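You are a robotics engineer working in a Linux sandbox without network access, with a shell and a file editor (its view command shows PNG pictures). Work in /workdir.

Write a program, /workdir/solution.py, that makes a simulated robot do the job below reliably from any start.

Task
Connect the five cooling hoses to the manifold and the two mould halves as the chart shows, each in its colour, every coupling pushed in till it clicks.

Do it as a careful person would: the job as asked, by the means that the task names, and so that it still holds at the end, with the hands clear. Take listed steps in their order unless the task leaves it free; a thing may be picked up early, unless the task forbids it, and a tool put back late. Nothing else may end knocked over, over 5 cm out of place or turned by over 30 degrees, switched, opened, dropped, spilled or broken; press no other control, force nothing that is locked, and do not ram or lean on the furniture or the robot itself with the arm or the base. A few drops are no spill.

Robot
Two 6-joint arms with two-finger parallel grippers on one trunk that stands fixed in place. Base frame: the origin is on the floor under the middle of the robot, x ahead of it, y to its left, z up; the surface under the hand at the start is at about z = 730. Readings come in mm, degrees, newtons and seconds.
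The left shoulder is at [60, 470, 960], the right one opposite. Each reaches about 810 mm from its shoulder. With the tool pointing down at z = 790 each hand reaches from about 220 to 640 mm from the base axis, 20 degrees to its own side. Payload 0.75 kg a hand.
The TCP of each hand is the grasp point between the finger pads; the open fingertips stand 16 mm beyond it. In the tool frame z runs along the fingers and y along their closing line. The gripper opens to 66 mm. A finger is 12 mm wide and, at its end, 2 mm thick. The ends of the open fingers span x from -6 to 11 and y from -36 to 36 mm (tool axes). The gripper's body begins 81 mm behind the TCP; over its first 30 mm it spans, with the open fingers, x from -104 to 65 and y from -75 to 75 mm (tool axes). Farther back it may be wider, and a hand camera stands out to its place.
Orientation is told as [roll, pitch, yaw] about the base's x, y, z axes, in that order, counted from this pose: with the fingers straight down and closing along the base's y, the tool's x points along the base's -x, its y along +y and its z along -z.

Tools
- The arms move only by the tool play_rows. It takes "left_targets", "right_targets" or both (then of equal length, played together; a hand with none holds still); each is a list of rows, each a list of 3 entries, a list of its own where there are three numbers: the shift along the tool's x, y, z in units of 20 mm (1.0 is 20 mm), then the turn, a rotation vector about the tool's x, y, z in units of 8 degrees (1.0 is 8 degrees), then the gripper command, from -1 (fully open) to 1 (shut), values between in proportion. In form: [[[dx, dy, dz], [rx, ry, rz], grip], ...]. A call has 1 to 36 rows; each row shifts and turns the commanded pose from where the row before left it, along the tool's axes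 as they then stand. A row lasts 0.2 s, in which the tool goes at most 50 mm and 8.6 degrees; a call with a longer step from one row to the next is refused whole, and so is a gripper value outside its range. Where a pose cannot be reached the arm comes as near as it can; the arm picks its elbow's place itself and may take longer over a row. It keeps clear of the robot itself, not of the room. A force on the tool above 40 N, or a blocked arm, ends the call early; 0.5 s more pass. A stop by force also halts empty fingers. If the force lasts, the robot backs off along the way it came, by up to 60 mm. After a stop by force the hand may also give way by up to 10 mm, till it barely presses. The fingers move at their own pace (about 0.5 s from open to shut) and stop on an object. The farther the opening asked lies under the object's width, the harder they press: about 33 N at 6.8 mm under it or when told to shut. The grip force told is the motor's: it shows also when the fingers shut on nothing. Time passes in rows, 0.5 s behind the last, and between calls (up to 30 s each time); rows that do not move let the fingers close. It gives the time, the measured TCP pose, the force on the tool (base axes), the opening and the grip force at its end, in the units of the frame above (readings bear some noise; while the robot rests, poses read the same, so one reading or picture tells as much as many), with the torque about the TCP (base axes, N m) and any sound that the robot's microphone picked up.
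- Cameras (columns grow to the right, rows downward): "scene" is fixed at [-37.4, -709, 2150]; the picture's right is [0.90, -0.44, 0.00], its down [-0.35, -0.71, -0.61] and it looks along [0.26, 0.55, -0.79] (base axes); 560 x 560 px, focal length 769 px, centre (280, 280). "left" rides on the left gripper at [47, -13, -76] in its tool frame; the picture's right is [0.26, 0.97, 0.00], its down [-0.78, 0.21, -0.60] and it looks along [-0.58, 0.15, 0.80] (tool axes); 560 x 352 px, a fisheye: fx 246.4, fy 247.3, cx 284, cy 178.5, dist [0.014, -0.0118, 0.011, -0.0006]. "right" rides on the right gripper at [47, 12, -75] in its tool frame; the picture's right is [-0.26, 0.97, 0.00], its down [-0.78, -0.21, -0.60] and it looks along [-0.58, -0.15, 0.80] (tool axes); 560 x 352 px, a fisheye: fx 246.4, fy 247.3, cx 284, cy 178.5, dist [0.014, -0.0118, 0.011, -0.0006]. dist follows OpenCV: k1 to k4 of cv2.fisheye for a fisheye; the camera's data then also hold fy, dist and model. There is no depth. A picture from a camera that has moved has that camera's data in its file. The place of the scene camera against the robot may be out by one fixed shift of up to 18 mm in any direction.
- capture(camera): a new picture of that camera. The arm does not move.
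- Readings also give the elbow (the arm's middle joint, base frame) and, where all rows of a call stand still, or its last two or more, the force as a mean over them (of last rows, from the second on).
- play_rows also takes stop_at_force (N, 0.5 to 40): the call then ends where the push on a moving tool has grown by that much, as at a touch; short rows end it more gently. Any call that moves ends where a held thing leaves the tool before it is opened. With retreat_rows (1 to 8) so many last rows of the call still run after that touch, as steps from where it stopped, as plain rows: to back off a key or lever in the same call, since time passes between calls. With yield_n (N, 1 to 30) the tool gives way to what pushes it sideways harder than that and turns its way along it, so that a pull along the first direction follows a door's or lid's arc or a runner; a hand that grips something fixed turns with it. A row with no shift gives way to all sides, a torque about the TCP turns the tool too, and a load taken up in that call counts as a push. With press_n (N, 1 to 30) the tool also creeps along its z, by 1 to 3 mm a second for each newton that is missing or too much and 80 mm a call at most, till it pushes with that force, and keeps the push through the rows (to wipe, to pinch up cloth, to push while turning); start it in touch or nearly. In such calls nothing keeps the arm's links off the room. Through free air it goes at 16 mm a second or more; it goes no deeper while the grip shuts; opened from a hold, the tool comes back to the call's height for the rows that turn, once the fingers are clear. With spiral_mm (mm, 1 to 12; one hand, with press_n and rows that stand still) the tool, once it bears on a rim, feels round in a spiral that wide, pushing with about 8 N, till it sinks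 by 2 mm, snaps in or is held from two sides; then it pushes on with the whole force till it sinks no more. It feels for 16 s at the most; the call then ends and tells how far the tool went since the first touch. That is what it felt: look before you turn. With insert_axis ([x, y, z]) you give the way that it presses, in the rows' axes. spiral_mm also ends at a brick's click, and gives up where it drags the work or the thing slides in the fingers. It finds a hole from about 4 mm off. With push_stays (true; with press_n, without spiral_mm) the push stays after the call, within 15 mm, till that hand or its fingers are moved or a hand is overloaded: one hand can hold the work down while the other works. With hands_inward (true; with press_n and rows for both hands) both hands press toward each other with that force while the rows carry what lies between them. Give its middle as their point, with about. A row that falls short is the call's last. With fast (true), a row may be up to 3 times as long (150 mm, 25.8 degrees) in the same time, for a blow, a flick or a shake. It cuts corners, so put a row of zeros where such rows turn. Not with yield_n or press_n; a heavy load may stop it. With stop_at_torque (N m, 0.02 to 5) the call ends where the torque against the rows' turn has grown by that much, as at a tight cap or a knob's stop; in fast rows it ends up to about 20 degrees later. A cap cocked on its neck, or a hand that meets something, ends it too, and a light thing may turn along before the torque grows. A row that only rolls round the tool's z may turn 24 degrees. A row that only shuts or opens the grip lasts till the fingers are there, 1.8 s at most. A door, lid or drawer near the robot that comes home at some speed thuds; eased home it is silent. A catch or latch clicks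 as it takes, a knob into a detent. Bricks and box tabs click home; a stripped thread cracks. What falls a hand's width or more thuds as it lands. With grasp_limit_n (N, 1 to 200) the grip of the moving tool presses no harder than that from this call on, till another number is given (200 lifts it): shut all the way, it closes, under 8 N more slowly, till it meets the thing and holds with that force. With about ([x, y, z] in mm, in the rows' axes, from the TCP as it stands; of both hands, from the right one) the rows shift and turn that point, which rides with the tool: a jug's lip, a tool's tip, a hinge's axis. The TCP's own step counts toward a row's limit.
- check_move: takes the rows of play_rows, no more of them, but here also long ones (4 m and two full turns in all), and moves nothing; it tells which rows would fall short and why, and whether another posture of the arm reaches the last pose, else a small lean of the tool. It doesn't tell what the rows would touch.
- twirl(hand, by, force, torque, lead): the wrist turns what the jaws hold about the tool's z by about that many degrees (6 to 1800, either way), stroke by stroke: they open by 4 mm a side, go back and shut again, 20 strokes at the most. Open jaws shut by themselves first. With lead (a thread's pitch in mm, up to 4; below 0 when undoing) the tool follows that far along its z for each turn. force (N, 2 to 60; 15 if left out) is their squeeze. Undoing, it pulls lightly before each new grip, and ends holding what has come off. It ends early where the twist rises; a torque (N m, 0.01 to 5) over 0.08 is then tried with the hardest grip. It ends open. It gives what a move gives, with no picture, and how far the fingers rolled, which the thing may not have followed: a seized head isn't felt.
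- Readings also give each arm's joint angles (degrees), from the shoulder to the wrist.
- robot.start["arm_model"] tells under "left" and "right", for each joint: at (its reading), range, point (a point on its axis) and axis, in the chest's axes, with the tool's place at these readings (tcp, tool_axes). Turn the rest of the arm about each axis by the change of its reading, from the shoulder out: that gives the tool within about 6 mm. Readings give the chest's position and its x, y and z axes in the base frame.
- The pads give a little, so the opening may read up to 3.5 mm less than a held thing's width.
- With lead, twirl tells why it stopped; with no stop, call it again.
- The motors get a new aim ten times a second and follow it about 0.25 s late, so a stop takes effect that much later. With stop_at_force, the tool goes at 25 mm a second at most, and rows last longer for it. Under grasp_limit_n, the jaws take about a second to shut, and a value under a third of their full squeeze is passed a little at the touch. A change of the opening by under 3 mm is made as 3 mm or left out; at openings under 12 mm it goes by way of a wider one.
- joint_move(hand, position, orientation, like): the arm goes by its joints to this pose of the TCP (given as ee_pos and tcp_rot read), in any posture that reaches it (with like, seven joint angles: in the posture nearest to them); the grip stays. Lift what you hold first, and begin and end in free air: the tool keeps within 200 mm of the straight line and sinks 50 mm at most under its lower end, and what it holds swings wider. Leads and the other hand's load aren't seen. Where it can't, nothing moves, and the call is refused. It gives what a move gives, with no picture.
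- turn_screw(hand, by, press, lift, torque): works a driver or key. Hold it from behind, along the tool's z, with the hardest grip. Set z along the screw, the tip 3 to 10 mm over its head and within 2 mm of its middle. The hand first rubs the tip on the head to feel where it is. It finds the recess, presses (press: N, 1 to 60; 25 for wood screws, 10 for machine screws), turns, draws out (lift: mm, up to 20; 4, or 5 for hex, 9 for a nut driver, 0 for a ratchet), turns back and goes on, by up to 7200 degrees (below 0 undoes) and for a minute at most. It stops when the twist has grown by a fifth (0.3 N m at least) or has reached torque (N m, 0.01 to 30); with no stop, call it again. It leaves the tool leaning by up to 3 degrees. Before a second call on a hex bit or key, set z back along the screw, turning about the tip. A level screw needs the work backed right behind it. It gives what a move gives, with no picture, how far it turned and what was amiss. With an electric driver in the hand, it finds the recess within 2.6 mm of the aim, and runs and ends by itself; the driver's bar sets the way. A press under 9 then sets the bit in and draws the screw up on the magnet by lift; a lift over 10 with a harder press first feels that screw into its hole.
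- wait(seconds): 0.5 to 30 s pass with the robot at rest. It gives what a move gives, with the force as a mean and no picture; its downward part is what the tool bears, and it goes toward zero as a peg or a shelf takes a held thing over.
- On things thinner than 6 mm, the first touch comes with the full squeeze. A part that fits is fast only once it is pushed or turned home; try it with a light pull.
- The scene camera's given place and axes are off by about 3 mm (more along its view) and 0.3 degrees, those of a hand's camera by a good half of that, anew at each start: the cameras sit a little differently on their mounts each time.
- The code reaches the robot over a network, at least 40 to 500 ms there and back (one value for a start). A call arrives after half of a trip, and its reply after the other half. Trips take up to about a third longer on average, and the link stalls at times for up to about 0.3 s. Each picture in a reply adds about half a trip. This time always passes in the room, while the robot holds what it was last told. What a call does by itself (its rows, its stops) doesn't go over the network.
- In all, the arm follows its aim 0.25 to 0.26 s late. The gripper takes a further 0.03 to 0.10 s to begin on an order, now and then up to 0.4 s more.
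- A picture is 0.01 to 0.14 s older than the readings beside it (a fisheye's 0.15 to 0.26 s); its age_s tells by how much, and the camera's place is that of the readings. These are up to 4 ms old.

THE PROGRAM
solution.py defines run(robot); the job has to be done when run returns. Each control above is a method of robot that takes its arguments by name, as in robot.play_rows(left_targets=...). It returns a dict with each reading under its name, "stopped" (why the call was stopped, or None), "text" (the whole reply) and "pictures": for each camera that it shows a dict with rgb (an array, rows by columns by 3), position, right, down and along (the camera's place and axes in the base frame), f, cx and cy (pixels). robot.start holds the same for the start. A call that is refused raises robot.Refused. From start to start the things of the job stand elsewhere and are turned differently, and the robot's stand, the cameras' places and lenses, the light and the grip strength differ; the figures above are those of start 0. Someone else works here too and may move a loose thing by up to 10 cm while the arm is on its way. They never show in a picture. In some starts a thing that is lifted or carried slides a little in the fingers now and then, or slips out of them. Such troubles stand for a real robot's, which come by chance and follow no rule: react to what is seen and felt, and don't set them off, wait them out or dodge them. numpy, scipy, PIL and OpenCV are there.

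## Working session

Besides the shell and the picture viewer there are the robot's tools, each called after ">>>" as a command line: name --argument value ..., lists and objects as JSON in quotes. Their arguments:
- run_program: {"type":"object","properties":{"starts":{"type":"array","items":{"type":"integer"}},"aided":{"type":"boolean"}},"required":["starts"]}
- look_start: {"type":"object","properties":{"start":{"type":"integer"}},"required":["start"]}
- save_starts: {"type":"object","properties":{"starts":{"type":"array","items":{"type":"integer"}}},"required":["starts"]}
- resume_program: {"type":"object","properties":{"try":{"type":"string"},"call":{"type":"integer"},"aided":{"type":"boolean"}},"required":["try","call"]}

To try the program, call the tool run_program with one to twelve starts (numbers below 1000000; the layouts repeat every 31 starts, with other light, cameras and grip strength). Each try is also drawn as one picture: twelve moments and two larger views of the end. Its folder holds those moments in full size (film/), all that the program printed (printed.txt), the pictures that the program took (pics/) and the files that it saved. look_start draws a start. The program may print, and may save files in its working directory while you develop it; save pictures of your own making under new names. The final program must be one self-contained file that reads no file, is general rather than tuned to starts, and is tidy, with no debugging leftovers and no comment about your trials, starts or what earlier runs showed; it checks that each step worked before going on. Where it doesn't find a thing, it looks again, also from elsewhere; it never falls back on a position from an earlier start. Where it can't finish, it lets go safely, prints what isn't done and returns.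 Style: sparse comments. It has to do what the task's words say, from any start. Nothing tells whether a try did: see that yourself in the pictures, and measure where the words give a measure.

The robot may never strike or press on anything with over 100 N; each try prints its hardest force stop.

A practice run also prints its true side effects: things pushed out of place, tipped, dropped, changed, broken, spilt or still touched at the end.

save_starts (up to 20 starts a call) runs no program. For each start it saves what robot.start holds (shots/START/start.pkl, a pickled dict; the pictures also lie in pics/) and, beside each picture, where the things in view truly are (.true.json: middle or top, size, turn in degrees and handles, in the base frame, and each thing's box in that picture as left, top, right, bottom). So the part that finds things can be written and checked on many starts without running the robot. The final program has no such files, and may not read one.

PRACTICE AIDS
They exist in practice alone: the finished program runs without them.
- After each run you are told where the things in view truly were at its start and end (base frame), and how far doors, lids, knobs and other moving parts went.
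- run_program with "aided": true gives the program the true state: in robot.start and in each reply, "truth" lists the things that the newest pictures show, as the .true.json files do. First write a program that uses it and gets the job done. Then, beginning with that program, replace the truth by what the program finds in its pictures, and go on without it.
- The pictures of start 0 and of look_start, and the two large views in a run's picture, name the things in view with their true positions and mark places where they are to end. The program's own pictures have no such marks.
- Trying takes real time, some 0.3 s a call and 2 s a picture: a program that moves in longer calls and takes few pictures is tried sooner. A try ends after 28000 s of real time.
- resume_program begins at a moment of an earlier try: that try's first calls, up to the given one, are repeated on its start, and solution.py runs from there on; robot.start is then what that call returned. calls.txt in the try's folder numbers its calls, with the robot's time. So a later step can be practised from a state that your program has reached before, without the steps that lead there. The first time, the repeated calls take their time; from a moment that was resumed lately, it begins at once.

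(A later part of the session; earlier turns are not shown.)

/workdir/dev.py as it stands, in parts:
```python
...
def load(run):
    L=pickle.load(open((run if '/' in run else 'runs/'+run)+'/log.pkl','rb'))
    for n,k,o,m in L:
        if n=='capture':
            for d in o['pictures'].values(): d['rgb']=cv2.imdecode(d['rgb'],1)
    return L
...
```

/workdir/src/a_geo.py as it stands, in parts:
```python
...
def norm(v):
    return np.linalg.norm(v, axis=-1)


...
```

```bash
cd /workdir; cat > st5.py <<'E'
import sys,re,glob,pickle,numpy as np
np.set_printoptions(linewidth=220,suppress=True,precision=1)
SY=dict(zip('AB1234CDEF',(0,44,146,190,234,278,368,412,456,500)))
n=lambda s:[float(x) for x in re.findall(r'-?\d+\.?\d*',s)]
rows=[]
for pat in sys.argv[1:]:
  for run in sorted(glob.glob('runs/'+pat+'*')):
    if run.endswith('029_start68'): continue
    L=pickle.load(open(run+'/log.pkl','rb')); base=L[0][3]['base']
    x=L[-1][3]['cal']['x']; org=np.array([min((461,511,561),key=lambda a:abs(a-x[0])),min((372,422),key=lambda a:abs(a-x[1])),775.])
    def true(i,colour,socket):
        T=L[i-base][2].get('truth')
        if not T: return None
        s=org-[0,SY[socket],0]
        c=min((t for t in T if t['name']==colour+' hose coupling'),key=lambda t:np.linalg.norm(np.array(t['centre'])-s+[55,0,5]))
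        ce=np.array(c['centre']); h=min((np.array(p) for t in T if t['name']==colour+' hose' for p in t['corners']),key=lambda p:np.linalg.norm(p-ce+[24,0,0]))
        ax=(ce-h)/24; 
        t=np.radians(c['tilt']-90)
        return ce-s, np.array([np.cos(t),ax[1],-np.sin(t)]), ax
    cur=None
    for l in open(run+'/out.txt'):
        w=l.split()
        if len(w)<2: continue
        if w[1]=='PLUG': cur=dict(run=run[5:],colour=w[2],socket=w[3],arm=w[4]); k=0; att=None
        if w[1] in('SHIFT','survey','RESEAT'): cur=None
        if not cur: continue
        if w[1]=='held':
            v=n(l); att=dict(cur,k=k,hcall=int(w[0]),held=np.array(v[1:4]),taken=np.array(v[4:7]),ang=np.array(v[7:9]),pitch=v[9],m=v[10],htrue=true(int(w[0]),cur['colour'],cur['socket']),hnow=np.array(n(l.split('now')[1])[:3]),ok=None,push=[],org=org); k+=1
        if w[1]=='rings': att.update(call=int(w[0]),rings=l.count("'")//2,est=np.array(n(l.split(']')[1])[:3]),true=true(int(w[0]),cur['colour'],cur['socket']))
        if w[1]=='near': att['near']=np.array(n(l)[1:4])
        if w[1]=='touch': att['touch']=np.array(n(l)[1:4]); att['ok']=True; rows.append(att)
        if w[1]=='push' and att: att['push'].append(n(l)[1:5])
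        if w[1]=='missed': att['ok']=False
pickle.dump(rows,open('/tmp/att.pkl','wb'))
E
python3 st5.py 027 028 029 030; cat > st6.py <<'E'
import pickle,numpy as np
np.set_printoptions(linewidth=220,suppress=True,precision=1)
R=[r for r in pickle.load(open('/tmp/att.pkl','rb')) if r['true']]
for r in R:
    c,ax,ax2=r['true']; r['e']=c+24*ax-(r['est']+[-1,0,-.4]); r['at']=r['touch']+r['e']+[-1,0,-.4]
for s in 'AB1234CDEF':
  for arm in('left','right'):
    Q=[r for r in R if r['socket']==s and r['arm']==arm and r['k']==0]
    if len(Q)>2: print(s,arm,len(Q),'err',np.mean([r['e'] for r in Q],0),np.std([r['e'] for r in Q],0),'true at touch',np.mean([r['at'] for r in Q],0),np.std([r['at'] for r in Q],0),'tilt',np.mean([np.degrees(r['true'][1][1:]) for r in Q],0),np.std([np.degrees(r['true'][1][1:]) for r in Q],0),'ok %.2f'%np.mean([r['ok'] for r in Q]))
import cv2
im=np.full((700,1400,3),255,np.uint8)
for k,side in enumerate(('left','right')):
    for g in range(-6,7):
        cv2.line(im,(700*k+350+50*g,0),(700*k+350+50*g,700),(200,200,200) if g else (0,0,0)); cv2.line(im,(700*k,350+50*g),(700*k+700,350+50*g),(200,200,200) if g else (0,0,0))
    for r in R:
        if r['arm']==side: cv2.putText(im,r['socket'],(int(700*k+345-50*r['at'][1]),int(355-50*r['at'][2])),0,.5,(0,150,0) if r['ok'] else (0,0,255),2)
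cv2.imwrite('v/a.png',im)
E
python3 st6.py
```

```text
A left 19 err [-4.1 -0.5  2.8] [1.2 0.6 1.1] true at touch [-3.5 -0.5  2.1] [1.1 0.9 1.3] tilt [0.1 2.4] [0.5 0.7] ok 1.00
B left 19 err [-4.3 -0.4  2.8] [1.1 0.9 1.4] true at touch [-3.1 -0.3  2.3] [1.2 1.  1.5] tilt [0.3 1.8] [1.3 0.9] ok 0.95
1 left 19 err [-3.5 -0.4  2.1] [1.1 1.  1. ] true at touch [-3.3 -0.6  1.6] [0.7 1.2 1.4] tilt [0.3 2.7] [1.3 1.1] ok 0.95
2 left 19 err [-4.4 -0.2  3.3] [1.3 0.7 1.5] true at touch [-3.7 -0.6  2.7] [1.2 1.1 1.7] tilt [0.3 3.3] [1.1 1.9] ok 0.89
3 left 18 err [-3.9 -0.6  2.6] [1.3 1.2 1.7] true at touch [-3.8 -0.6  1.7] [0.9 1.5 2.1] tilt [0.  2.7] [1.6 2.1] ok 0.78
4 left 19 err [-4.2 -0.9  2.5] [1.2 1.  1.6] true at touch [-4.3 -1.5  1.9] [1.  1.4 1.5] tilt [-0.8  1.2] [1.1 3.2] ok 0.37
C left 5 err [-3.1  1.2  1.7] [1.6 0.6 1.9] true at touch [-3.2  0.6  0.4] [1.  0.9 2.4] tilt [0.5 1. ] [1.  1.1] ok 1.00
C right 14 err [-3.3  0.3  1.8] [1.8 0.9 2.1] true at touch [-3.7  1.2  1.4] [1.  1.6 2.6] tilt [0.9 2.1] [1.5 1.4] ok 0.64
D left 9 err [-2.3  1.5  1.3] [2.  0.7 3.8] true at touch [-3.8 -0.1  0.2] [1.2 1.4 4.4] tilt [0.5 2.3] [1.5 3.3] ok 0.44
D right 11 err [-2.8  0.1  0.7] [1.8 0.7 2.1] true at touch [-3.8  1.1 -0.1] [1.2 1.4 2.9] tilt [-0.2  1.5] [0.7 2. ] ok 0.55
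E left 15 err [-2.3  2.2  0.5] [1.9 0.9 2.4] true at touch [-3.2  1.2  0.1] [0.8 1.1 2.8] tilt [1.4 0.8] [1.5 1.5] ok 0.80
E right 5 err [-2.   0.3  0.9] [1.2 0.6 2.7] true at touch [-3.4  1.1 -0.4] [0.4 0.4 3. ] tilt [1.  2.4] [1.2 2.6] ok 0.60
F right 17 err [-3.7  0.6  2.6] [2.2 0.7 2.9] true at touch [-3.9  1.5  1.9] [1.3 1.  3.4] tilt [0.4 2.1] [0.9 1.7] ok 0.76
```

View /workdir/v/a.png

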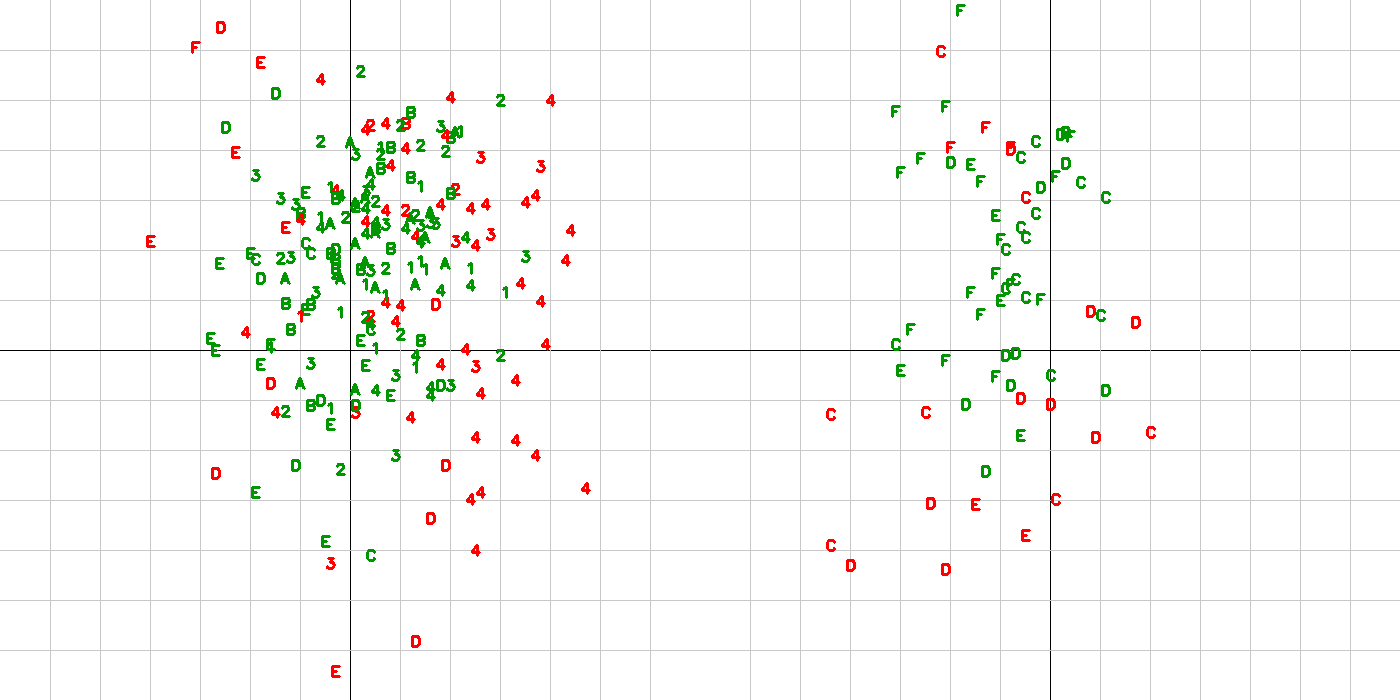

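```bash
cd /workdir; cat > st7.py <<'E'
import pickle,numpy as np
np.set_printoptions(linewidth=220,suppress=True,precision=1)
R=[r for r in pickle.load(open('/tmp/att.pkl','rb')) if r['true']]
for r in R:
    c,ax,ax2=r['true']; r['e']=c+24*ax-(r['est']+[-1,0,-.4])+[2,0,-1]; r['at']=r['touch']+r['e']+[-1,0,-.4]; r['ty']=r['held'][1]+24*np.radians(r['ang'][0])
for run in sorted({r['run'] for r in R}):
    for arm in('left','right'):
        print(run,arm[0],' '.join('%s%s%.1f'%(r['socket'],':' if r['ok'] else '!',r['ty']) for r in R if r['run']==run and r['arm']==arm))
print()
for r in R:
    if r['socket']=='4': print(r['run'],r['call'],r['k'],r['rings'],'OK' if r['ok'] else '  ','ty %.1f m %.2f'%(r['ty'],r['m']),'e',r['e'],'near',r['near'],'touch',r['touch'],'at',r['at'],'tilt',np.degrees(r['true'][1][1:]),'push',np.array(r['push'][:2])[:,1:].ravel())
E
python3 st7.py
```

```text
027_start45 l E!-0.5 E:-0.5 B:1.2 3:1.1 4!2.4 4:1.7 2:1.5 A:1.5 1:1.3
027_start45 r D!-1.0 D!-0.9 D!-1.6 D:-1.3 F:-1.1 C:-1.0
027_start46 l E:-1.9 D!-1.9 D!-2.3 D!-2.0 D:-1.6 3:-0.7 B:-0.3 2:-0.1 A:-0.1 1:-0.6
027_start46 r C:-1.0 F:-0.9
027_start53 l D!1.2 D:1.2 4:2.4 2!1.8 2:2.1 B:1.9 3:1.3 A:2.0 1:1.5
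027_start53 r E:-2.3 F!-1.7 F:-2.2 C:-1.6
027_start62 l E:0.2 3:0.3 B:0.8 2:0.9 A:1.0 1:0.6 4:0.6
027_start62 r D!1.2 D!1.0 D!1.0 D:1.2 C!0.1 C!0.1 C!0.1 C:0.0 F:0.1
028_start41 l A:0.7 1:0.4 4:0.8 3!2.4 3:2.1 B:1.0 2:0.7
028_start41 r E:0.7 D:1.4 F:0.7 C:0.4
028_start46 l E:-2.0 D!-2.0 D:-1.3 2:-0.4 3:-0.7 B!-0.9 B:-1.0 A:-0.5 1:-0.7
028_start46 r C:-0.7
028_start47 l E:-0.1 2:0.5 C:0.2 4:0.1 B:0.5 3:2.1 A:0.7 1:0.7
028_start47 r D!1.7 D:1.3 F:0.3
028_start60 l 4!-0.5 4!-0.4 4!-0.6 4!-0.5 4!-0.6 4!-0.3 4!-0.4 4!-0.1 4:-0.4 B:-0.5 3!0.9 3!0.4 3!0.0 3!-0.2 3:-0.1 2:-0.7 A:-0.1 1:-0.6
028_start60 r E:0.3 D!0.5 D:0.6 F:-0.6 C:0.0
029_start46 l E:-2.5 4:-0.8 2:-0.4 3:1.0 B:-0.1 A:-0.4 1:-0.5
029_start46 r D:-0.3 F!-0.7 F:-0.9 C:-1.0
029_start50 l E:-1.1 2:1.0 B:0.6 3:0.1 A:0.7 1:0.1 4!0.5 4!1.1 4!0.6 4:0.9
029_start50 r D:0.8 C:0.5
029_start54 l E!0.4 E!0.9 E!1.0 D:-0.3 A:0.7 1:0.5 2!1.0 2!0.7 2!0.7 2:1.0 4!2.4 4!3.2 4!2.7 4:2.6 B:1.2
029_start54 r E!0.0 E:-0.2 C!1.4 C:0.8 F:0.8
029_start67 l E:-0.7 2:1.4 4!2.2 4!2.0 4!1.7 4:1.3 B:1.4 3:1.4 A:0.9 1!0.5 1:0.5
029_start67 r D!-2.0 D:-3.0 C:-2.6 F:-2.0
029_start69 l E!-1.4 E:-1.4 4:-0.4 2:-0.3 B:-0.3 3!1.7 3:0.5 A:-0.7 1:-0.8
029_start69 r D:-0.7 F:-1.0 C!-0.4 C:-0.2
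030_start33 l D:0.9 B:2.0 3!0.7 3:0.6 C:0.9 2:1.0 A:1.5 1:1.1
030_start33 r E!1.6 E:1.6 F!2.5 F:2.0
030_start42 l E:-1.2 D!-0.9 D:-0.4 B:-0.0 3:0.7 4!2.5 4!0.8 4!1.8 4!0.5 4!0.8 4!0.7 4!0.6 4!1.6 4!0.4 4!0.6 4!0.6 4!0.2 4!0.3 4:0.3 C:-0.4 2:-0.2 A:0.4 1:1.4
030_start42 r F:0.2
030_start44 l 2:-0.2 C:-0.3 E:-0.7 D!0.8 D!1.1 D:-1.0 B:0.6 3:0.1 4!-0.1 4!0.4 4!0.7 4!-0.2 4:-0.1 A:-0.2 1:-0.2
030_start44 r F:0.0
030_start50 l E:-1.2 B:0.7 3:0.4 4!1.6 4!0.5 4!0.6 4:0.6 2:0.4 A:0.5 1:0.4
030_start50 r D:1.4 F!-0.7 F:-0.3 C!0.9 C:0.6
030_start54 l E:-0.4 4:1.4 B:1.4 3:1.8 2:1.1 A:1.1 1:0.7
030_start54 r D:0.2 F:0.4 C!0.6 C:-0.1
030_start68 l E:1.0 D:0.5 B:1.3 3:1.4 C:1.5 2:1.3 F!2.3 4!2.1 4!2.5 4!2.3 4!2.1 4:2.2 A:2.3 1:1.6
030_start68 r F:-0.4

027_start45 462 0 1    ty 2.4 m 0.64 e [-2.1 -0.4 -0.8] near [-4.1  0.  -0.1] touch [ 1.1 -1.9  0.2] at [-2.  -2.3 -1. ] tilt [ 0. -5.] push [ 1.4 -2.6  0.1  2.3 -3.3 -3.6]
027_start45 474 1 1 OK ty 1.7 m 0.70 e [ 0.2  1.1 -0.7] near [-4.3 -2.   0.7] touch [-0.5 -1.6 -0.7] at [-1.3 -0.5 -1.8] tilt [ 2.4 -6. ] push [-0.6 -2.2 -1.2  4.2 -0.8 -4.4]
027_start53 288 0 2 OK ty 2.4 m 0.66 e [-3.6 -2.   2. ] near [-4.1  0.5 -0.1] touch [ 1.7  0.6 -0.4] at [-2.9 -1.4  1.2] tilt [-2.4  4. ] push [ 6.1  0.9  1.4 10.2  0.5  1. ]
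027_start62 634 0 1 OK ty 0.6 m 0.87 e [-0.9 -0.6  0.3] near [-3.6  0.4  0.3] touch [ 0.5 -1.2  0.3] at [-1.4 -1.8  0.2] tilt [ 0. -1.] push [ 3.1 -0.4 -1.   7.7 -0.3  0.6]
028_start41 454 0 2 OK ty 0.8 m 0.65 e [-1.6 -0.2  2.2] near [-4.1 -1.3  0.4] touch [ 1.3  0.8 -0.3] at [-1.3  0.6  1.5] tilt [0. 3.] push [4.9 0.1 0.8 8.5 0.1 0.6]
028_start47 284 0 1 OK ty 0.1 m 0.86 e [-1.8  0.1  2.4] near [-3.6 -0.4  0.8] touch [ 2.  -0.4 -0.7] at [-0.8 -0.3  1.3] tilt [0. 2.] push [ 5.4  0.1 -0.   8.6  0.1 -0. ]
028_start60 257 0 2    ty -0.5 m 0.70 e [-2.7  0.8  1.9] near [-2.7 -0.2  0. ] touch [ 1.6 -1.1  0.1] at [-2.1 -0.3  1.6] tilt [ 0.  10.9] push [ 1.8 -1.3 -0.2  2.2 -1.5  0. ]
028_start60 269 1 2    ty -0.4 m 0.70 e [-1.7 -1.1  1.5] near [-3.1 -0.2  0.8] touch [ 0.2 -1.4  0. ] at [-2.5 -2.5  1.1] tilt [ 0.  11.9] push [ 0.6 -1.2 -0.3  0.6 -1.4 -0.5]
028_start60 281 2 2    ty -0.6 m 0.70 e [-1.2 -0.1  0.5] near [-3.4 -0.3  2.5] touch [-0.1 -1.2  1.2] at [-2.3 -1.3  1.3] tilt [0.  9.9] push [ 0.1 -1.5 -0.   0.4 -1.5 -1.4]
028_start60 293 3 1    ty -0.5 m 0.70 e [-0.8 -1.1 -0.4] near [-3.9 -2.  -2.3] touch [-0.3 -1.3 -3.2] at [-2.1 -2.4 -4. ] tilt [0. 6.] push [-0.1 -1.8 -3.1  0.2 -2.1 -3.8]
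028_start60 305 4 2    ty -0.6 m 0.81 e [-1.2 -0.4 -1.1] near [-3.1  3.2 -0.1] touch [-0.2  1.9 -0.7] at [-2.4  1.5 -2.2] tilt [0. 3.] push [-0.2  0.9 -1.6 -0.1  0.6 -1.7]
028_start60 317 5 2    ty -0.3 m 0.87 e [-1.1 -1.5 -1.6] near [-2.7 -2.4 -0.2] touch [ 0.1 -3.2 -1.8] at [-2.  -4.7 -3.8] tilt [-2.4  2. ] push [ 0.2 -3.6 -2.1  0.5 -4.  -3.5]
028_start60 329 6 2    ty -0.4 m 0.88 e [-2.1 -1.9 -1.1] near [-3.8 -1.4  1.1] touch [ 1.3 -0.6 -1.2] at [-1.8 -2.5 -2.7] tilt [-2.4  3. ] push [ 1.3 -1.8 -0.4  1.4 -2.1 -2. ]
028_start60 380 0 1    ty -0.1 m 0.69 e [-2.2 -0.4  0.9] near [-3.3 -0.   0.5] touch [ 1.3 -0.5 -0.9] at [-1.9 -0.9 -0.4] tilt [0. 4.] push [ 1.2 -1.9 -2.7  1.2 -3.  -3.8]
028_start60 392 1 1 OK ty -0.4 m 0.79 e [-1.7  0.2  0.4] near [-2.5  1.   1. ] touch [ 2.1 -0.7  1.6] at [-0.6 -0.5  1.6] tilt [0. 3.] push [ 5.  -0.1  1.1  9.  -0.3  0.8]
029_start46 310 0 1 OK ty -0.8 m 0.80 e [-1.2 -2.2  2. ] near [-3.2 -0.7  0.4] touch [ 0.6 -0.1 -0.3] at [-1.6 -2.3  1.3] tilt [-2.4  3. ] push [4.4 0.8 1.1 8.1 0.7 1.2]
029_start50 596 0 1    ty 0.5 m 0.73 e [-0.8 -0.8 -2. ] near [-4.  -1.1  0. ] touch [ 0.  -0.4 -0. ] at [-1.8 -1.2 -2.4] tilt [ 0. -3.] push [ 0.  -0.9  0.5  0.1 -1.3  0.5]
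029_start50 608 1 1    ty 1.1 m 0.89 e [-2.  -2.4  0.6] near [-4.2  0.6  0.6] touch [ 1.4 -1.9  0.6] at [-1.6 -4.3  0.8] tilt [-2.4 -0. ] push [ 1.5 -2.3  0.5  1.5 -3.8 -0.6]
029_start50 620 2 1    ty 0.6 m 0.66 e [-1.1  0.5 -0.3] near [-2.9 -0.6  3. ] touch [-0.  -1.2  2.5] at [-2.1 -0.7  1.8] tilt [ 2.4 -1. ] push [ 0.2 -1.9  2.5  0.  -2.2  2.4]
029_start50 632 3 1 OK ty 0.9 m 0.76 e [-1.5 -1.6  0.9] near [-4.  -0.2 -2.5] touch [ 1.6 -0.  -2.4] at [-0.9 -1.6 -1.9] tilt [ 0. -0.] push [ 5.9  0.5 -1.5  9.9  0.6 -1.1]
029_start54 1020 0 1    ty 2.4 m 0.91 e [-2.7 -0.6  3.4] near [-3.7 -0.5 -0.2] touch [ 1.4 -0.2 -0.3] at [-2.3 -0.8  2.7] tilt [ 0. -1.] push [ 2.1  0.  -0.4  2.2 -0.2 -0.5]
029_start54 1032 1 1    ty 3.2 m 0.91 e [-2.2 -3.2  0.9] near [-4.  -0.3  0.4] touch [ 0.7 -1.2  0.9] at [-2.5 -4.4  1.4] tilt [-2.4 -1. ] push [ 0.8 -1.7  0.6  1.  -2.3 -0.2]
029_start54 1044 2 1    ty 2.7 m 0.96 e [-1.7 -2.8  2.2] near [-4.9 -1.1  2.5] touch [ 0.6 -1.2  2.2] at [-2.1 -4.   4. ] tilt [-2.4 -0. ] push [ 0.8 -1.6  2.2  0.9 -2.3  0.8]
029_start54 1056 3 1 OK ty 2.6 m 0.97 e [-1.1 -2.   2.7] near [-3.9 -0.4 -2.8] touch [ 1.1 -0.4 -2. ] at [-1.  -2.4  0.3] tilt [-2.4 -0. ] push [ 4.8  0.9 -2.7  8.6  1.1 -2.1]
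029_start67 390 0 2    ty 2.2 m 0.71 e [-1.4 -1.3  0.2] near [-4.9  0.2  0.1] touch [ 0.  -2.5  0.2] at [-2.4 -3.8 -0. ] tilt [-2.4 -2. ] push [ 0.2 -2.9 -1.2  0.8 -3.6 -3.8]
029_start67 402 1 2    ty 2.0 m 0.89 e [-1.4  0.3  0.9] near [-3.2 -1.3  1.3] touch [ 0.6 -0.   1.7] at [-1.8  0.3  2.2] tilt [ 0. -1.] push [ 0.7 -0.3  1.7  1.  -0.5  0.8]
029_start67 414 2 2    ty 1.7 m 0.89 e [-2.1  0.2  1.1] near [-3.1  0.9  2.2] touch [ 0.7 -0.5  2.7] at [-2.4 -0.3  3.4] tilt [ 0. -0.] push [ 1.  -1.1  1.6  1.2 -1.2 -0.3]
029_start67 426 3 2 OK ty 1.3 m 0.91 e [-0.4 -0.5  1.5] near [-3.   0.3 -2.4] touch [ 1.5 -0.8 -2.2] at [ 0.1 -1.3 -1.1] tilt [ 0. -0.] push [ 4.4 -0.4 -2.7  8.5 -0.3 -2.5]
029_start69 271 0 2 OK ty -0.4 m 0.74 e [-2.4  0.   3.4] near [-2.9 -0.7 -0.4] touch [ 2.  -0.4 -0.7] at [-1.4 -0.4  2.3] tilt [0. 1.] push [ 3.6 -0.9 -2.   8.9 -0.7 -1. ]
030_start42 424 0 1    ty 2.5 m 0.89 e [-0.1 -2.6 -0.2] near [-3.8 -0.6 -0.7] touch [-0.5 -1.3 -0.3] at [-1.6 -3.9 -0.9] tilt [-2.4 -0. ] push [ 0.1 -0.5 -0.3  0.3 -0.4  0.1]
030_start42 436 1 1    ty 0.8 m 0.73 e [-0.8 -1.8 -2.8] near [-3.7 -0.1  1.4] touch [-0.3 -1.5  0.4] at [-2.1 -3.3 -2.8] tilt [ 0. -6.] push [-0.3 -1.9 -0.1 -0.1 -2.1 -0.3]
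030_start42 448 2 1    ty 1.8 m 0.72 e [-2.6 -3.4 -0.4] near [-4.4  0.3  2.4] touch [ 0.9 -0.1  2.7] at [-2.7 -3.5  1.9] tilt [-2.4 -3. ] push [1.4 0.2 2.8 1.6 0.4 2.5]
030_start42 460 3 1    ty 0.5 m 0.76 e [-1.  -1.3 -2.4] near [-4.1  0.8 -2.4] touch [-0.4 -1.2 -2.2] at [-2.4 -2.5 -5. ] tilt [ 0. -6.] push [-0.2 -1.6 -2.3 -0.  -1.6 -3.4]
030_start42 472 4 1    ty 0.8 m 0.96 e [-2.6 -2.8  0.4] near [-4.5  2.3 -0.4] touch [ 1.5  2.1 -0.1] at [-2.1 -0.7 -0.1] tilt [-2.4 -3. ] push [ 2.1  1.8 -1.2  3.3  1.5 -4.1]
030_start42 485 5 1    ty 0.7 m 0.99 e [-0.1 -1.2 -1.9] near [-3.7 -2.4 -0. ] touch [-1.3 -2.5 -0.8] at [-2.4 -3.7 -3.1] tilt [ 0. -6.] push [-1.1 -3.  -0.3 -0.9 -3.8 -1.3]
030_start42 497 6 1    ty 0.6 m 0.98 e [-1.  -0.9 -0.4] near [-4.  -0.2  0.2] touch [-0.5 -0.9 -0.5] at [-2.5 -1.8 -1.3] tilt [ 0. -5.] push [ 0.1 -0.3  1.1  0.5 -0.1  0.2]
030_start42 552 0 1    ty 1.6 m 0.84 e [-1.3 -2.2 -0.8] near [-4.3 -0.5 -0.6] touch [-0.2 -1.1 -0.4] at [-2.5 -3.3 -1.6] tilt [-2.4 -0. ] push [ 0.  -1.3 -0.4  0.4 -1.3 -1.8]
030_start42 564 1 1    ty 0.4 m 0.76 e [ 0.7 -1.9 -1.8] near [-5.   1.   0.9] touch [-1.3 -0.7  0.3] at [-1.6 -2.6 -1.9] tilt [-2.4 -4. ] push [-1.2 -0.9  0.5 -0.7 -0.7 -0.3]
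030_start42 576 2 1    ty 0.6 m 0.80 e [-1.9 -1.  -0.1] near [-3.7  0.3  2.8] touch [ 1.1 -1.4  2.3] at [-1.8 -2.4  1.8] tilt [ 0. -4.] push [ 1.4 -1.6  0.7  1.8 -1.9 -1.3]
030_start42 588 3 1    ty 0.6 m 0.93 e [-2.1 -0.8 -0.4] near [-3.4 -1.3 -1.6] touch [ 0.7 -1.8 -3.1] at [-2.4 -2.6 -3.9] tilt [ 0. -3.] push [ 0.9 -1.9 -3.3  1.  -2.  -3.5]
030_start42 600 4 1    ty 0.2 m 0.93 e [-0.8 -0.8 -0.3] near [-4.7  3.1 -0.3] touch [0.  2.9 0. ] at [-1.8  2.1 -0.7] tilt [ 0. -3.] push [ 0.3  3.1  0.1  0.4  2.4 -0.6]
030_start42 612 5 1    ty 0.3 m 0.91 e [-1.3  0.7  0.2] near [-3.1 -2.1 -0.4] touch [ 0.4 -4.1  0.5] at [-1.9 -3.4  0.3] tilt [ 2.4 -4. ] push [ 0.5 -3.8  0.1  0.7 -3.8  0. ]
030_start42 624 6 1 OK ty 0.3 m 0.91 e [-1.7 -0.6 -0.2] near [-5.3 -1.4  0.7] touch [ 0.6 -1.  -1.2] at [-2.1 -1.6 -1.8] tilt [ 0. -3.] push [ 0.7 -1.  -1.9  5.8  1.1 -3.6]
030_start44 578 0 1    ty -0.1 m 0.75 e [-4.3 -0.1  3.6] near [-3.2  1.   0.2] touch [ 2.6 -0.6  0.3] at [-2.7 -0.7  3.5] tilt [0. 2.] push [ 3.6 -0.7 -0.5  4.1 -0.6 -3. ]
030_start44 591 1 1    ty 0.4 m 0.98 e [-0.2 -1.1  2.3] near [-2.7  0.   1.1] touch [-0.6 -0.7  0. ] at [-1.8 -1.8  1.9] tilt [0. 1.] push [-0.4 -1.  -0.2 -0.  -1.4 -0.8]
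030_start44 603 2 1    ty 0.7 m 0.90 e [-1.8 -1.3  3.8] near [-3.2  0.2  2.4] touch [ 0.6 -0.7  0.7] at [-2.2 -2.   4.1] tilt [0. 3.] push [ 0.7 -0.6  0.7  1.5 -0.6 -1.4]
030_start44 704 0 1    ty -0.2 m 0.88 e [-3.6  0.   3. ] near [-2.4 -0.8  0. ] touch [ 0.1  1.  -1. ] at [-4.5  1.   1.6] tilt [0. 1.] push [ 2.6  1.9  0.2  2.8  1.6 -1.7]
030_start44 717 1 1 OK ty -0.1 m 0.89 e [-0.5  0.   2. ] near [-3.   0.   1.3] touch [ 0.9 -0.3  0.2] at [-0.6 -0.3  1.8] tilt [0. 2.] push [ 3.3 -0.2 -0.5  8.2 -0.1 -0.4]
030_start50 346 0 1    ty 1.6 m 0.75 e [-2.7 -2.6  2.3] near [-3.3  0.2  0.3] touch [ 1.3 -1.1  0.2] at [-2.4 -3.7  2.1] tilt [-2.4 -0. ] push [ 1.7 -1.8 -0.7  2.  -2.2 -2.5]
030_start50 358 1 1    ty 0.5 m 0.89 e [-1.1 -1.   2.6] near [-4.2 -0.5  0.9] touch [ 0.4 -0.9  1.1] at [-1.7 -1.9  3.3] tilt [ 0. -0.] push [ 0.5 -1.4  1.3  0.8 -1.5  0.5]
030_start50 370 2 1    ty 0.6 m 0.93 e [-0.9 -0.4  2.6] near [-4.2 -1.8  2.6] touch [0.2 1.  2.2] at [-1.7  0.6  4.4] tilt [0. 1.] push [0.3 0.6 1.9 0.5 0.4 1.6]
030_start50 382 3 1 OK ty 0.6 m 0.90 e [-1.4 -0.4  2.8] near [-4.6 -1.1 -2.2] touch [ 2.3  0.  -2.9] at [-0.1 -0.4 -0.5] tilt [0. 1.] push [ 5.4 -0.1 -2.5  9.4  0.  -2.2]
030_start54 254 0 1 OK ty 1.4 m 0.89 e [-1.8 -1.2  1.5] near [-3.   0.6 -0.9] touch [0.7 0.1 0.3] at [-2.1 -1.1  1.4] tilt [0. 2.] push [ 3.6  0.5 -0.9  8.2  0.2 -0.6]
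030_start68 575 0 1    ty 2.1 m 0.68 e [-4.8 -1.3  2.4] near [-3.5 -0.5  0.5] touch [ 0.8 -1.4 -0.1] at [-5.  -2.7  1.9] tilt [0. 1.] push [ 3.6 -0.7  0.1  4.3 -1.5 -1.5]
030_start68 588 1 1    ty 2.5 m 0.93 e [-0.7 -0.9  2.6] near [-4.3 -1.   0.9] touch [-0.2 -0.2  0.8] at [-1.9 -1.1  3. ] tilt [0. 2.] push [ 0.  -0.3  0.8  0.2 -0.4  0.3]
030_start68 600 2 1    ty 2.3 m 0.90 e [-2.  -1.3  4.6] near [-3.5 -0.4  2.8] touch [0.7 0.4 2.5] at [-2.3 -0.9  6.7] tilt [0. 5.] push [ 0.9  0.   2.1  1.2 -0.4  1.4]
030_start68 612 3 1    ty 2.1 m 0.90 e [-1.3 -0.7  4.4] near [-4.1 -0.8 -2.9] touch [ 0.7 -0.3 -4.1] at [-1.6 -1.  -0.1] tilt [0. 5.] push [ 1.  -0.7 -3.8  1.2 -0.7 -5.1]
030_start68 624 4 1 OK ty 2.2 m 0.90 e [-0.9 -0.6  3.9] near [-3.2  3.3 -0.1] touch [ 1.1  0.8 -1.4] at [-0.8  0.2  2.1] tilt [0. 5.] push [ 4.1 -0.2 -0.   7.5 -0.  -0.5]
```

```bash
cd /workdir; cat >> st7.py <<'E'
print('=====')
for i,r in enumerate(R):
    if r['socket']!='4' and (not r['ok'] or r['k']): print(r['run'][1:],r['call'],r['socket'],r['arm'][0],r['k'],r['rings'],'OK' if r['ok'] else '  ','m %.2f'%(r['m']),'e',r['e'],'touch',r['touch'],'at',r['at'],'tilt',np.degrees(r['true'][1][1:]),'push',np.array(r['push'][:2])[:,1:].ravel())
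E
python3 st7.py | sed -n '/=====/,$p' | sed 's/  */ /g;s/\[ /[/g'
```

```text
=====
27_start45 49 E l 0 1 m 0.97 e [4.4 3.5 -5.5] touch [-4.9 -3.2 -1.5] at [-1.5 0.3 -7.4] tilt [4.8 -2. ] push [-4.6 -1.4 -4.3 -4.5 -2.5 -4.8]
27_start45 63 E l 1 1 OK m 0.93 e [-0.8 3.6 -4.2] touch [1.6 -1.7 0.7] at [-0.2 1.9 -3.9] tilt [4.8 -3. ] push [4.5 -1.7 1.6 8.1 -2.1 1.3]
27_start45 245 D r 0 4 m 0.83 e [-1.1 0. -1.8] touch [-0.2 2.1 -3.2] at [-2.3 2.1 -5.4] tilt [0. 1.] push [-0.2 2.8 -2.8 0.1 5.7 -5.2]
27_start45 257 D r 1 3 m 0.92 e [-2.1 0.3 -0.9] touch [0.8 0.3 -0.7] at [-2.3 0.6 -2. ] tilt [0. 2.] push [1.2 1.5 -1.5 1.1 2.2 -3.6]
27_start45 269 D r 2 3 m 1.06 e [-2. 0.7 -0.1] touch [0.7 1.7 -3.6] at [-2.3 2.4 -4.1] tilt [0. 2.] push [0.8 2.2 -4.1 1.1 3. -6.1]
27_start45 283 D r 3 4 OK m 1.06 e [-1.9 -0.8 1. ] touch [0.8 0.5 2.1] at [-2.1 -0.3 2.7] tilt [0. 2.] push [3. 1. 0.7 9. 0.5 0.9]
27_start46 93 D l 0 2 m 1.03 e [1.1 1.9 -3.1] touch [-2.7 -3.5 -0.9] at [-2.6 -1.6 -4.4] tilt [2.4 2. ] push [-2.5 -3.1 -1. -1.9 -5.5 -3.1]
27_start46 105 D l 1 2 m 0.99 e [-1.3 3.4 -1. ] touch [0. -0.7 -2.1] at [-2.3 2.7 -3.5] tilt [2.4 2. ] push [0.4 -1.5 -1.9 0.3 -2.6 -3.1]
27_start46 117 D l 2 2 m 1.00 e [-2.7 2.4 0.8] touch [1.3 -0.8 -2.1] at [-2.4 1.6 -1.7] tilt [0. 2.] push [1.3 -2.9 -2.8 1.4 -4.2 -3.6]
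27_start46 129 D l 3 2 OK m 0.99 e [-2. 1.8 -0.6] touch [1.4 -1.5 2. ] at [-1.6 0.3 1. ] tilt [0. 1.] push [5.2 -0.6 1.2 9.7 -0.8 1.2]
27_start53 169 D l 0 2 m 1.06 e [0.4 1.1 -2.6] touch [-1.4 -3. -0.3] at [-2. -1.9 -3.3] tilt [0. -0.] push [-1.1 -3.8 -0.7 -0.7 -5.2 -2.5]
27_start53 181 D l 1 2 OK m 1.06 e [-2. 0.9 -1.9] touch [2.1 -0.3 0.3] at [-0.9 0.6 -2. ] tilt [0. -1.] push [5.1 -0.4 0.5 9. -0.2 0.8]
27_start53 230 F r 0 2 m 1.05 e [-3.9 0.7 3.4] touch [1.7 0.6 0.5] at [-3.2 1.3 3.5] tilt [0. 3.] push [2.7 0.8 -0.2 3. 0.7 -0.8]
27_start53 243 F r 1 2 OK m 1.02 e [-1.3 0.5 3.2] touch [2.6 0.9 -0.4] at [0.3 1.4 2.4] tilt [0. 4.] push [5.3 0.9 0.3 8.4 0.6 -0.4]
27_start53 335 2 l 0 2 m 0.72 e [-2.2 -0.4 1.1] touch [1.7 -0. -1. ] at [-1.5 -0.4 -0.3] tilt [0. 4.] push [2. -0.8 -1.7 2.4 -0.8 -2.6]
27_start53 347 2 l 1 2 OK m 0.90 e [-0. -0.5 -1.7] touch [-0.5 0.7 -1.3] at [-1.5 0.2 -3.4] tilt [0. 1.] push [3.3 0.3 0.3 7.9 0.7 0.2]
27_start62 159 D r 0 4 m 0.82 e [-0.9 -1.8 0.1] touch [0. 0.1 -0.1] at [-1.9 -1.7 -0.4] tilt [-2.4 3. ] push [0.3 0.5 0.1 0.5 1.3 -0.4]
27_start62 171 D r 1 3 m 0.81 e [-1.4 -1.9 0.4] touch [0.5 1.1 -0.2] at [-1.9 -0.8 -0.2] tilt [-2.4 4. ] push [0.6 1.5 -0.7 0.9 2.4 -2.4]
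27_start62 183 D r 2 4 m 0.98 e [-2. -1.6 0.1] touch [0.1 0.7 -2.4] at [-2.9 -0.9 -2.7] tilt [-2.4 3. ] push [0.4 1.2 -3.9 0.7 1.6 -5.5]
27_start62 195 D r 3 3 OK m 1.01 e [-3.2 -1.3 1.2] touch [2.2 1. 2.6] at [-2. -0.3 3.4] tilt [-2.4 3. ] push [5.4 1.6 1.3 9.4 1.7 1. ]
27_start62 369 C r 0 2 m 0.90 e [-4. 0.4 2.2] touch [0.8 0.1 0.3] at [-4.2 0.5 2.1] tilt [2.4 3. ] push [3. -1.3 -0.1 3.2 -1. -0.1]
27_start62 382 C r 1 3 m 0.93 e [-1. 1.6 -0.4] touch [-0.6 0.9 -1.4] at [-2.6 2.5 -2.2] tilt [2.4 3. ] push [-0.3 1.4 -1.4 -0.2 2.6 -3.8]
27_start62 394 C r 2 2 m 0.97 e [-1.7 -0.7 1.7] touch [0.5 -1.3 -3.9] at [-2.2 -2. -2.6] tilt [0. 3.] push [1.3 -0.9 -4.3 1.2 -0.5 -4.7]
27_start62 406 C r 3 2 OK m 0.98 e [-1.7 0.5 1.6] touch [1.5 0.1 1.7] at [-1.2 0.6 2.9] tilt [2.4 3. ] push [4.1 0.7 0.8 8.3 1. 0.6]
28_start41 497 3 l 0 3 m 0.66 e [-2.3 -1.3 2.6] touch [1.7 -0.8 -1. ] at [-1.6 -2.1 1.2] tilt [0. 4.] push [2. -0.9 -1.6 2.3 -0.8 -1.8]
28_start41 509 3 l 1 3 OK m 0.71 e [-1.3 -3.1 1. ] touch [0.4 -0.4 0.3] at [-1.9 -3.5 0.9] tilt [-4.8 4. ] push [4.2 1.5 0.9 7.6 1.5 1.1]
28_start46 96 D l 0 2 m 1.02 e [1.3 1.3 1.7] touch [-1.9 -3. -1.4] at [-1.6 -1.7 -0.1] tilt [0. 6.] push [-1.6 -2.6 -1.6 -1.7 -3.7 -3.2]
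28_start46 110 D l 1 1 OK m 1.02 e [-2.1 2.5 3.1] touch [1.5 -0. 0.8] at [-1.6 2.5 3.5] tilt [0. 3.] push [4.2 0.3 0.4 8.2 0.5 0.5]
28_start46 408 B l 0 1 m 1.00 e [-3.5 -0.9 3.5] touch [1.9 -0.2 0.4] at [-2.6 -1.1 3.5] tilt [0. 2.] push [3. 0.2 0.1 3.2 0.3 -0.2]
28_start46 421 B l 1 1 OK m 0.96 e [-0.1 0. 2.1] touch [0.8 -0.6 0.9] at [-0.3 -0.6 2.6] tilt [0. 2.] push [4.1 -0.7 2.2 7.3 -0.5 2. ]
28_start47 131 D r 0 3 m 1.06 e [1.8 0.4 -3.1] touch [-2.8 3.6 -1.8] at [-2. 4. -5.3] tilt [0. -0.] push [-2.5 4.1 -1.9 -1.6 5.4 -4.2]
28_start47 143 D r 1 3 OK m 1.06 e [-0.6 -0.1 -2.5] touch [0.8 0.9 1.2] at [-0.8 0.8 -1.7] tilt [0. -1.] push [3.1 2. 1.5 7.7 1. 3. ]
28_start60 110 D r 0 3 m 0.93 e [0.2 0.2 -1.3] touch [-1.6 -0.2 -0.4] at [-2.4 0. -2.1] tilt [0. 1.] push [-1.4 -0. -0.5 -1. 0.1 -1.2]
28_start60 122 D r 1 3 OK m 0.94 e [-1.7 -1.2 -1.5] touch [1.1 0.1 0.1] at [-1.6 -1.1 -1.8] tilt [-2.4 -0. ] push [3.8 1.2 1.7 9.1 1.1 1.7]
28_start60 480 3 l 0 2 m 0.90 e [-1. -2.1 0.9] touch [0.1 -0.4 -1.8] at [-1.9 -2.5 -1.3] tilt [-2.4 4. ] push [0.3 -0.5 -2.2 0.8 -1.1 -2.5]
28_start60 492 3 l 1 1 m 0.79 e [-1.3 -1.6 1.7] touch [0.1 -1.2 -0. ] at [-2.2 -2.8 1.3] tilt [-2.4 6. ] push [0.3 -1.3 0. 0.6 -1.5 -0.1]
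28_start60 504 3 l 2 2 m 0.89 e [-0.5 -0.9 1.1] touch [-0.3 -1.7 2.2] at [-1.8 -2.6 2.9] tilt [0. 3.] push [-0.1 -1.8 2.2 0.4 -2. 0.6]
28_start60 516 3 l 3 2 m 0.90 e [-0.8 1.3 1.1] touch [0. -1.4 -2.9] at [-1.8 -0.1 -2.2] tilt [2.4 3. ] push [0.2 -1.6 -2.4 0.3 -1.8 -2.6]
28_start60 528 3 l 4 1 OK m 0.89 e [-1.2 -0.5 1.3] touch [1.3 1.7 0. ] at [-0.9 1.2 0.9] tilt [0. 3.] push [4.5 0.3 0.2 9.4 0.2 -0.3]
29_start46 249 F r 0 3 m 1.01 e [-4.1 0.8 3.6] touch [1.7 0. -0.1] at [-3.4 0.8 3.1] tilt [0. 3.] push [2.8 0.5 0.1 2.9 0.8 -0.8]
29_start46 262 F r 1 3 OK m 0.92 e [-1.8 1.5 3.8] touch [1.3 1.6 0.4] at [-1.5 3.1 3.8] tilt [2.4 4. ] push [4.8 0.6 -0.1 7.8 0.4 -0.5]
29_start54 51 E l 0 1 m 0.91 e [-1.9 2.6 3.2] touch [1.1 -0.3 0.2] at [-1.8 2.3 3. ] tilt [0. 3.] push [1.6 -1.4 0.5 1.7 -3. 1. ]
29_start54 63 E l 1 1 m 0.90 e [-2.9 3.7 1. ] touch [1.1 0.3 0.6] at [-2.8 4. 1.2] tilt [2.4 -2. ] push [2. -1.2 0.7 2.2 -1.9 0. ]
29_start54 75 E l 2 1 m 0.91 e [-1.3 2.8 0.8] touch [0.2 -1.5 1. ] at [-2.1 1.3 1.4] tilt [2.4 -3. ] push [0.3 -1.9 1. 0.7 -3.3 1.3]
29_start54 124 E r 0 2 m 1.06 e [2.1 -0.4 -3.1] touch [-2.7 0.9 -1.2] at [-1.6 0.5 -4.7] tilt [0. -0.] push [-2.5 1. -1.1 -2.2 1.3 -2. ]
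29_start54 136 E r 1 2 OK m 1.06 e [-1. 1.9 -0.6] touch [1.6 1.1 -0.4] at [-0.4 3. -1.4] tilt [2.4 -0. ] push [4.9 0.5 0.4 9.1 0.7 0.4]
29_start54 467 C r 0 4 m 0.97 e [2.6 0.4 -3.9] touch [-3. 4. -0.6] at [-1.4 4.4 -4.9] tilt [0. -1.] push [-3.1 3.5 -1.6 -2.7 4.7 -2.2]
29_start54 479 C r 1 4 OK m 0.97 e [-1. -0.6 -1.5] touch [1.2 0.6 0.4] at [-0.8 -0. -1.5] tilt [0. -1.] push [3.9 1.6 0.4 8.5 1.9 0.6]
29_start54 526 2 l 0 1 m 0.78 e [-1.9 -0.4 2.6] touch [1.4 -1.7 0. ] at [-1.5 -2.1 2.2] tilt [0. 1.] push [1.6 -2.3 -1.6 1.9 -2.5 -3. ]
29_start54 538 2 l 1 1 m 0.93 e [0. -0.9 1.1] touch [-0.3 -0.2 1.1] at [-1.3 -1.1 1.8] tilt [0. -0.] push [-0.2 -0.6 1. -0.1 -0.6 0.5]
29_start54 550 2 l 2 1 m 0.94 e [-1.8 -0.6 1.8] touch [0.6 0.2 2.1] at [-2.2 -0.4 3.5] tilt [0. -0.] push [0.8 -0. 2. 0.9 -0.5 0.9]
29_start54 562 2 l 3 1 OK m 0.95 e [-2.4 -2. 2.2] touch [1.2 -1. -2.9] at [-2.2 -3. -1.1] tilt [-2.4 -0. ] push [5. 0.3 -2.4 9.5 0.1 -2.4]
29_start67 176 D r 0 3 m 1.04 e [-3.4 0.5 1.9] touch [0.8 0.3 1.5] at [-3.6 0.8 3. ] tilt [0. 1.] push [2.1 0.9 1.5 2.4 1.7 0.6]
29_start67 188 D r 1 3 OK m 1.01 e [-1.1 0.6 1.7] touch [0.2 -0.4 1. ] at [-1.9 0.2 2.3] tilt [0. 3.] push [3.7 -1. 2.3 4.9 -0.7 1.7]
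29_start67 662 1 l 0 1 m 0.74 e [-0.5 1.2 0.2] touch [-0.3 -0.2 -0.1] at [-1.8 1. -0.3] tilt [2.4 4. ] push [-0.1 -0.4 0.1 -0.3 -0.7 -0.4]
29_start67 674 1 l 1 1 OK m 0.89 e [-0.8 -0.9 0.9] touch [1.7 -0.5 0.7] at [-0.1 -1.4 1.2] tilt [0. 3.] push [4.9 -0.3 1.6 8.6 -0.2 1.5]
29_start69 50 E l 0 1 m 0.99 e [-3.1 1.9 3.1] touch [2.2 -0.1 2.1] at [-1.9 1.8 4.8] tilt [0. 3.] push [2.1 -3.1 1.6 2.2 -4.3 1.2]
29_start69 62 E l 1 2 OK m 0.94 e [-2. 1.9 1.9] touch [1.2 -1. 0.7] at [-1.8 0.9 2.2] tilt [0. 3.] push [4.1 -1.2 0.7 8.5 -1.6 1.2]
29_start69 319 C r 0 3 m 0.90 e [-4. 0.1 4.7] touch [2.2 2.1 0.7] at [-2.8 2.2 5. ] tilt [2.4 4. ] push [2.4 2.5 0.4 2.6 3.3 -0.2]
29_start69 332 C r 1 3 OK m 0.96 e [-2.1 -0.5 2. ] touch [1.5 -0.1 0.8] at [-1.6 -0.6 2.4] tilt [0. 3.] push [5.1 0.1 0.1 8.4 0.4 -0.1]
29_start69 501 3 l 0 1 m 0.88 e [-3.4 -3.5 3.6] touch [2.7 -0.3 -0.5] at [-1.7 -3.8 2.7] tilt [-4.8 4. ] push [3. -0.7 -0.6 3.2 -1.1 -2.1]
29_start69 514 3 l 1 1 OK m 0.82 e [0.1 -1.2 1.4] touch [0.9 -0.4 0.6] at [-0. -1.6 1.6] tilt [-2.4 3. ] push [2.6 -0. 0.4 6.6 -0.2 0.9]
30_start33 51 E r 0 3 m 1.05 e [0.5 0.3 -1.7] touch [-1.4 1.2 -2. ] at [-1.9 1.5 -4.1] tilt [0. 1.] push [-1.3 1.5 -1.7 -1. 2.1 -2.3]
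30_start33 63 E r 1 3 OK m 1.05 e [-0.5 0.1 -0.4] touch [0.9 0.9 0.8] at [-0.6 1. 0. ] tilt [0. -0.] push [3.6 0.9 1.2 8.4 1. 1.6]
30_start33 194 3 l 0 2 m 0.80 e [1.1 0.6 -2.8] touch [-2.7 -0.2 -2.1] at [-2.6 0.4 -5.3] tilt [0. 7.] push [-2.5 -0.1 -1.7 -2.3 -0.7 -3.6]
30_start33 206 3 l 1 2 OK m 0.91 e [1.2 0.2 -2.9] touch [-0.5 -1.1 0.2] at [-0.3 -0.9 -3.1] tilt [0. -1.] push [2.4 -0.9 0.7 5.9 -0.8 0.6]
30_start33 722 F r 0 2 m 1.01 e [4.3 -0.6 -7.1] touch [-5.8 3.9 -3.3] at [-2.5 3.3 -10.8] tilt [0. -2.] push [-5.9 3.7 -4.7 -5.5 4.8 -7.1]
30_start33 734 F r 1 2 OK m 0.99 e [-0.1 0. -2.1] touch [0.9 1.1 1. ] at [-0.2 1.1 -1.5] tilt [0. -2.] push [3.4 1.8 0.8 7.5 1.8 1.2]
30_start42 139 D l 0 2 m 1.06 e [2.8 0.5 -4.2] touch [-3.5 -1.8 -2.2] at [-1.7 -1.3 -6.8] tilt [0. -2.] push [-3.3 -1.9 -2.4 -3. -2.4 -3.2]
30_start42 151 D l 1 2 OK m 1.06 e [-0.9 0.1 -1.9] touch [0.6 -1.9 0.6] at [-1.3 -1.8 -1.7] tilt [0. -1.] push [4.2 -0.4 1. 8.6 0.1 1.3]
30_start44 224 D l 0 1 m 0.90 e [-4.5 0.7 8.1] touch [0.8 0.2 0.5] at [-4.7 0.9 8.2] tilt [-2.4 7. ] push [2.8 1.2 -1.4 3.1 0.8 -1.8]
30_start44 237 D l 1 2 m 0.90 e [-2.1 2.2 4.6] touch [0.5 0.4 1.3] at [-2.6 2.6 5.5] tilt [0. 3.] push [0.7 -0.2 0. 1.2 -0.4 -0.6]
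30_start50 287 F r 0 2 m 1.00 e [-3.8 1.4 3.8] touch [0.9 0.6 -0.3] at [-3.9 2. 3.1] tilt [0. 3.] push [2.9 -0.3 0.4 3.4 -0.3 -0.5]
30_start50 300 F r 1 2 OK m 0.90 e [-1.9 0.9 3.7] touch [1. 1.2 0.6] at [-1.9 2.1 3.9] tilt [0. 4.] push [4.3 0.2 -0.4 8.2 0. -0.2]
30_start50 486 C r 0 1 m 0.96 e [1. 1.9 -1.2] touch [-1.9 2.5 -0.7] at [-1.9 4.4 -2.3] tilt [2.4 1. ] push [-1.7 2.8 -0.7 -1.5 4.2 -2.3]
30_start50 498 C r 1 1 OK m 0.97 e [-1.6 0.1 0. ] touch [1. 0.8 1.4] at [-1.6 0.9 1. ] tilt [0. 1.] push [3.7 0.5 1. 8.2 0.2 1.1]
30_start54 480 C r 0 1 m 0.97 e [0.2 -0.9 -2. ] touch [-1.2 0.8 -1.6] at [-2. -0.1 -4. ] tilt [-2.4 1. ] push [-1. 1.5 -1.7 -1. 2.9 -4.2]
30_start54 492 C r 1 1 OK m 1.00 e [-2.7 -0.2 -0.6] touch [1.8 -0.8 0.7] at [-1.9 -1. -0.3] tilt [-2.4 -0. ] push [5. 0.1 0.6 9.8 0.1 0.9]
30_start68 434 F l 0 1 m 0.83 e [-5.8 2.9 5.8] touch [2.9 0.2 -0.3] at [-3.9 3.1 5.1] tilt [0. 3.] push [5.2 -0.3 -0.2 5.6 -2.3 -1.8]
```

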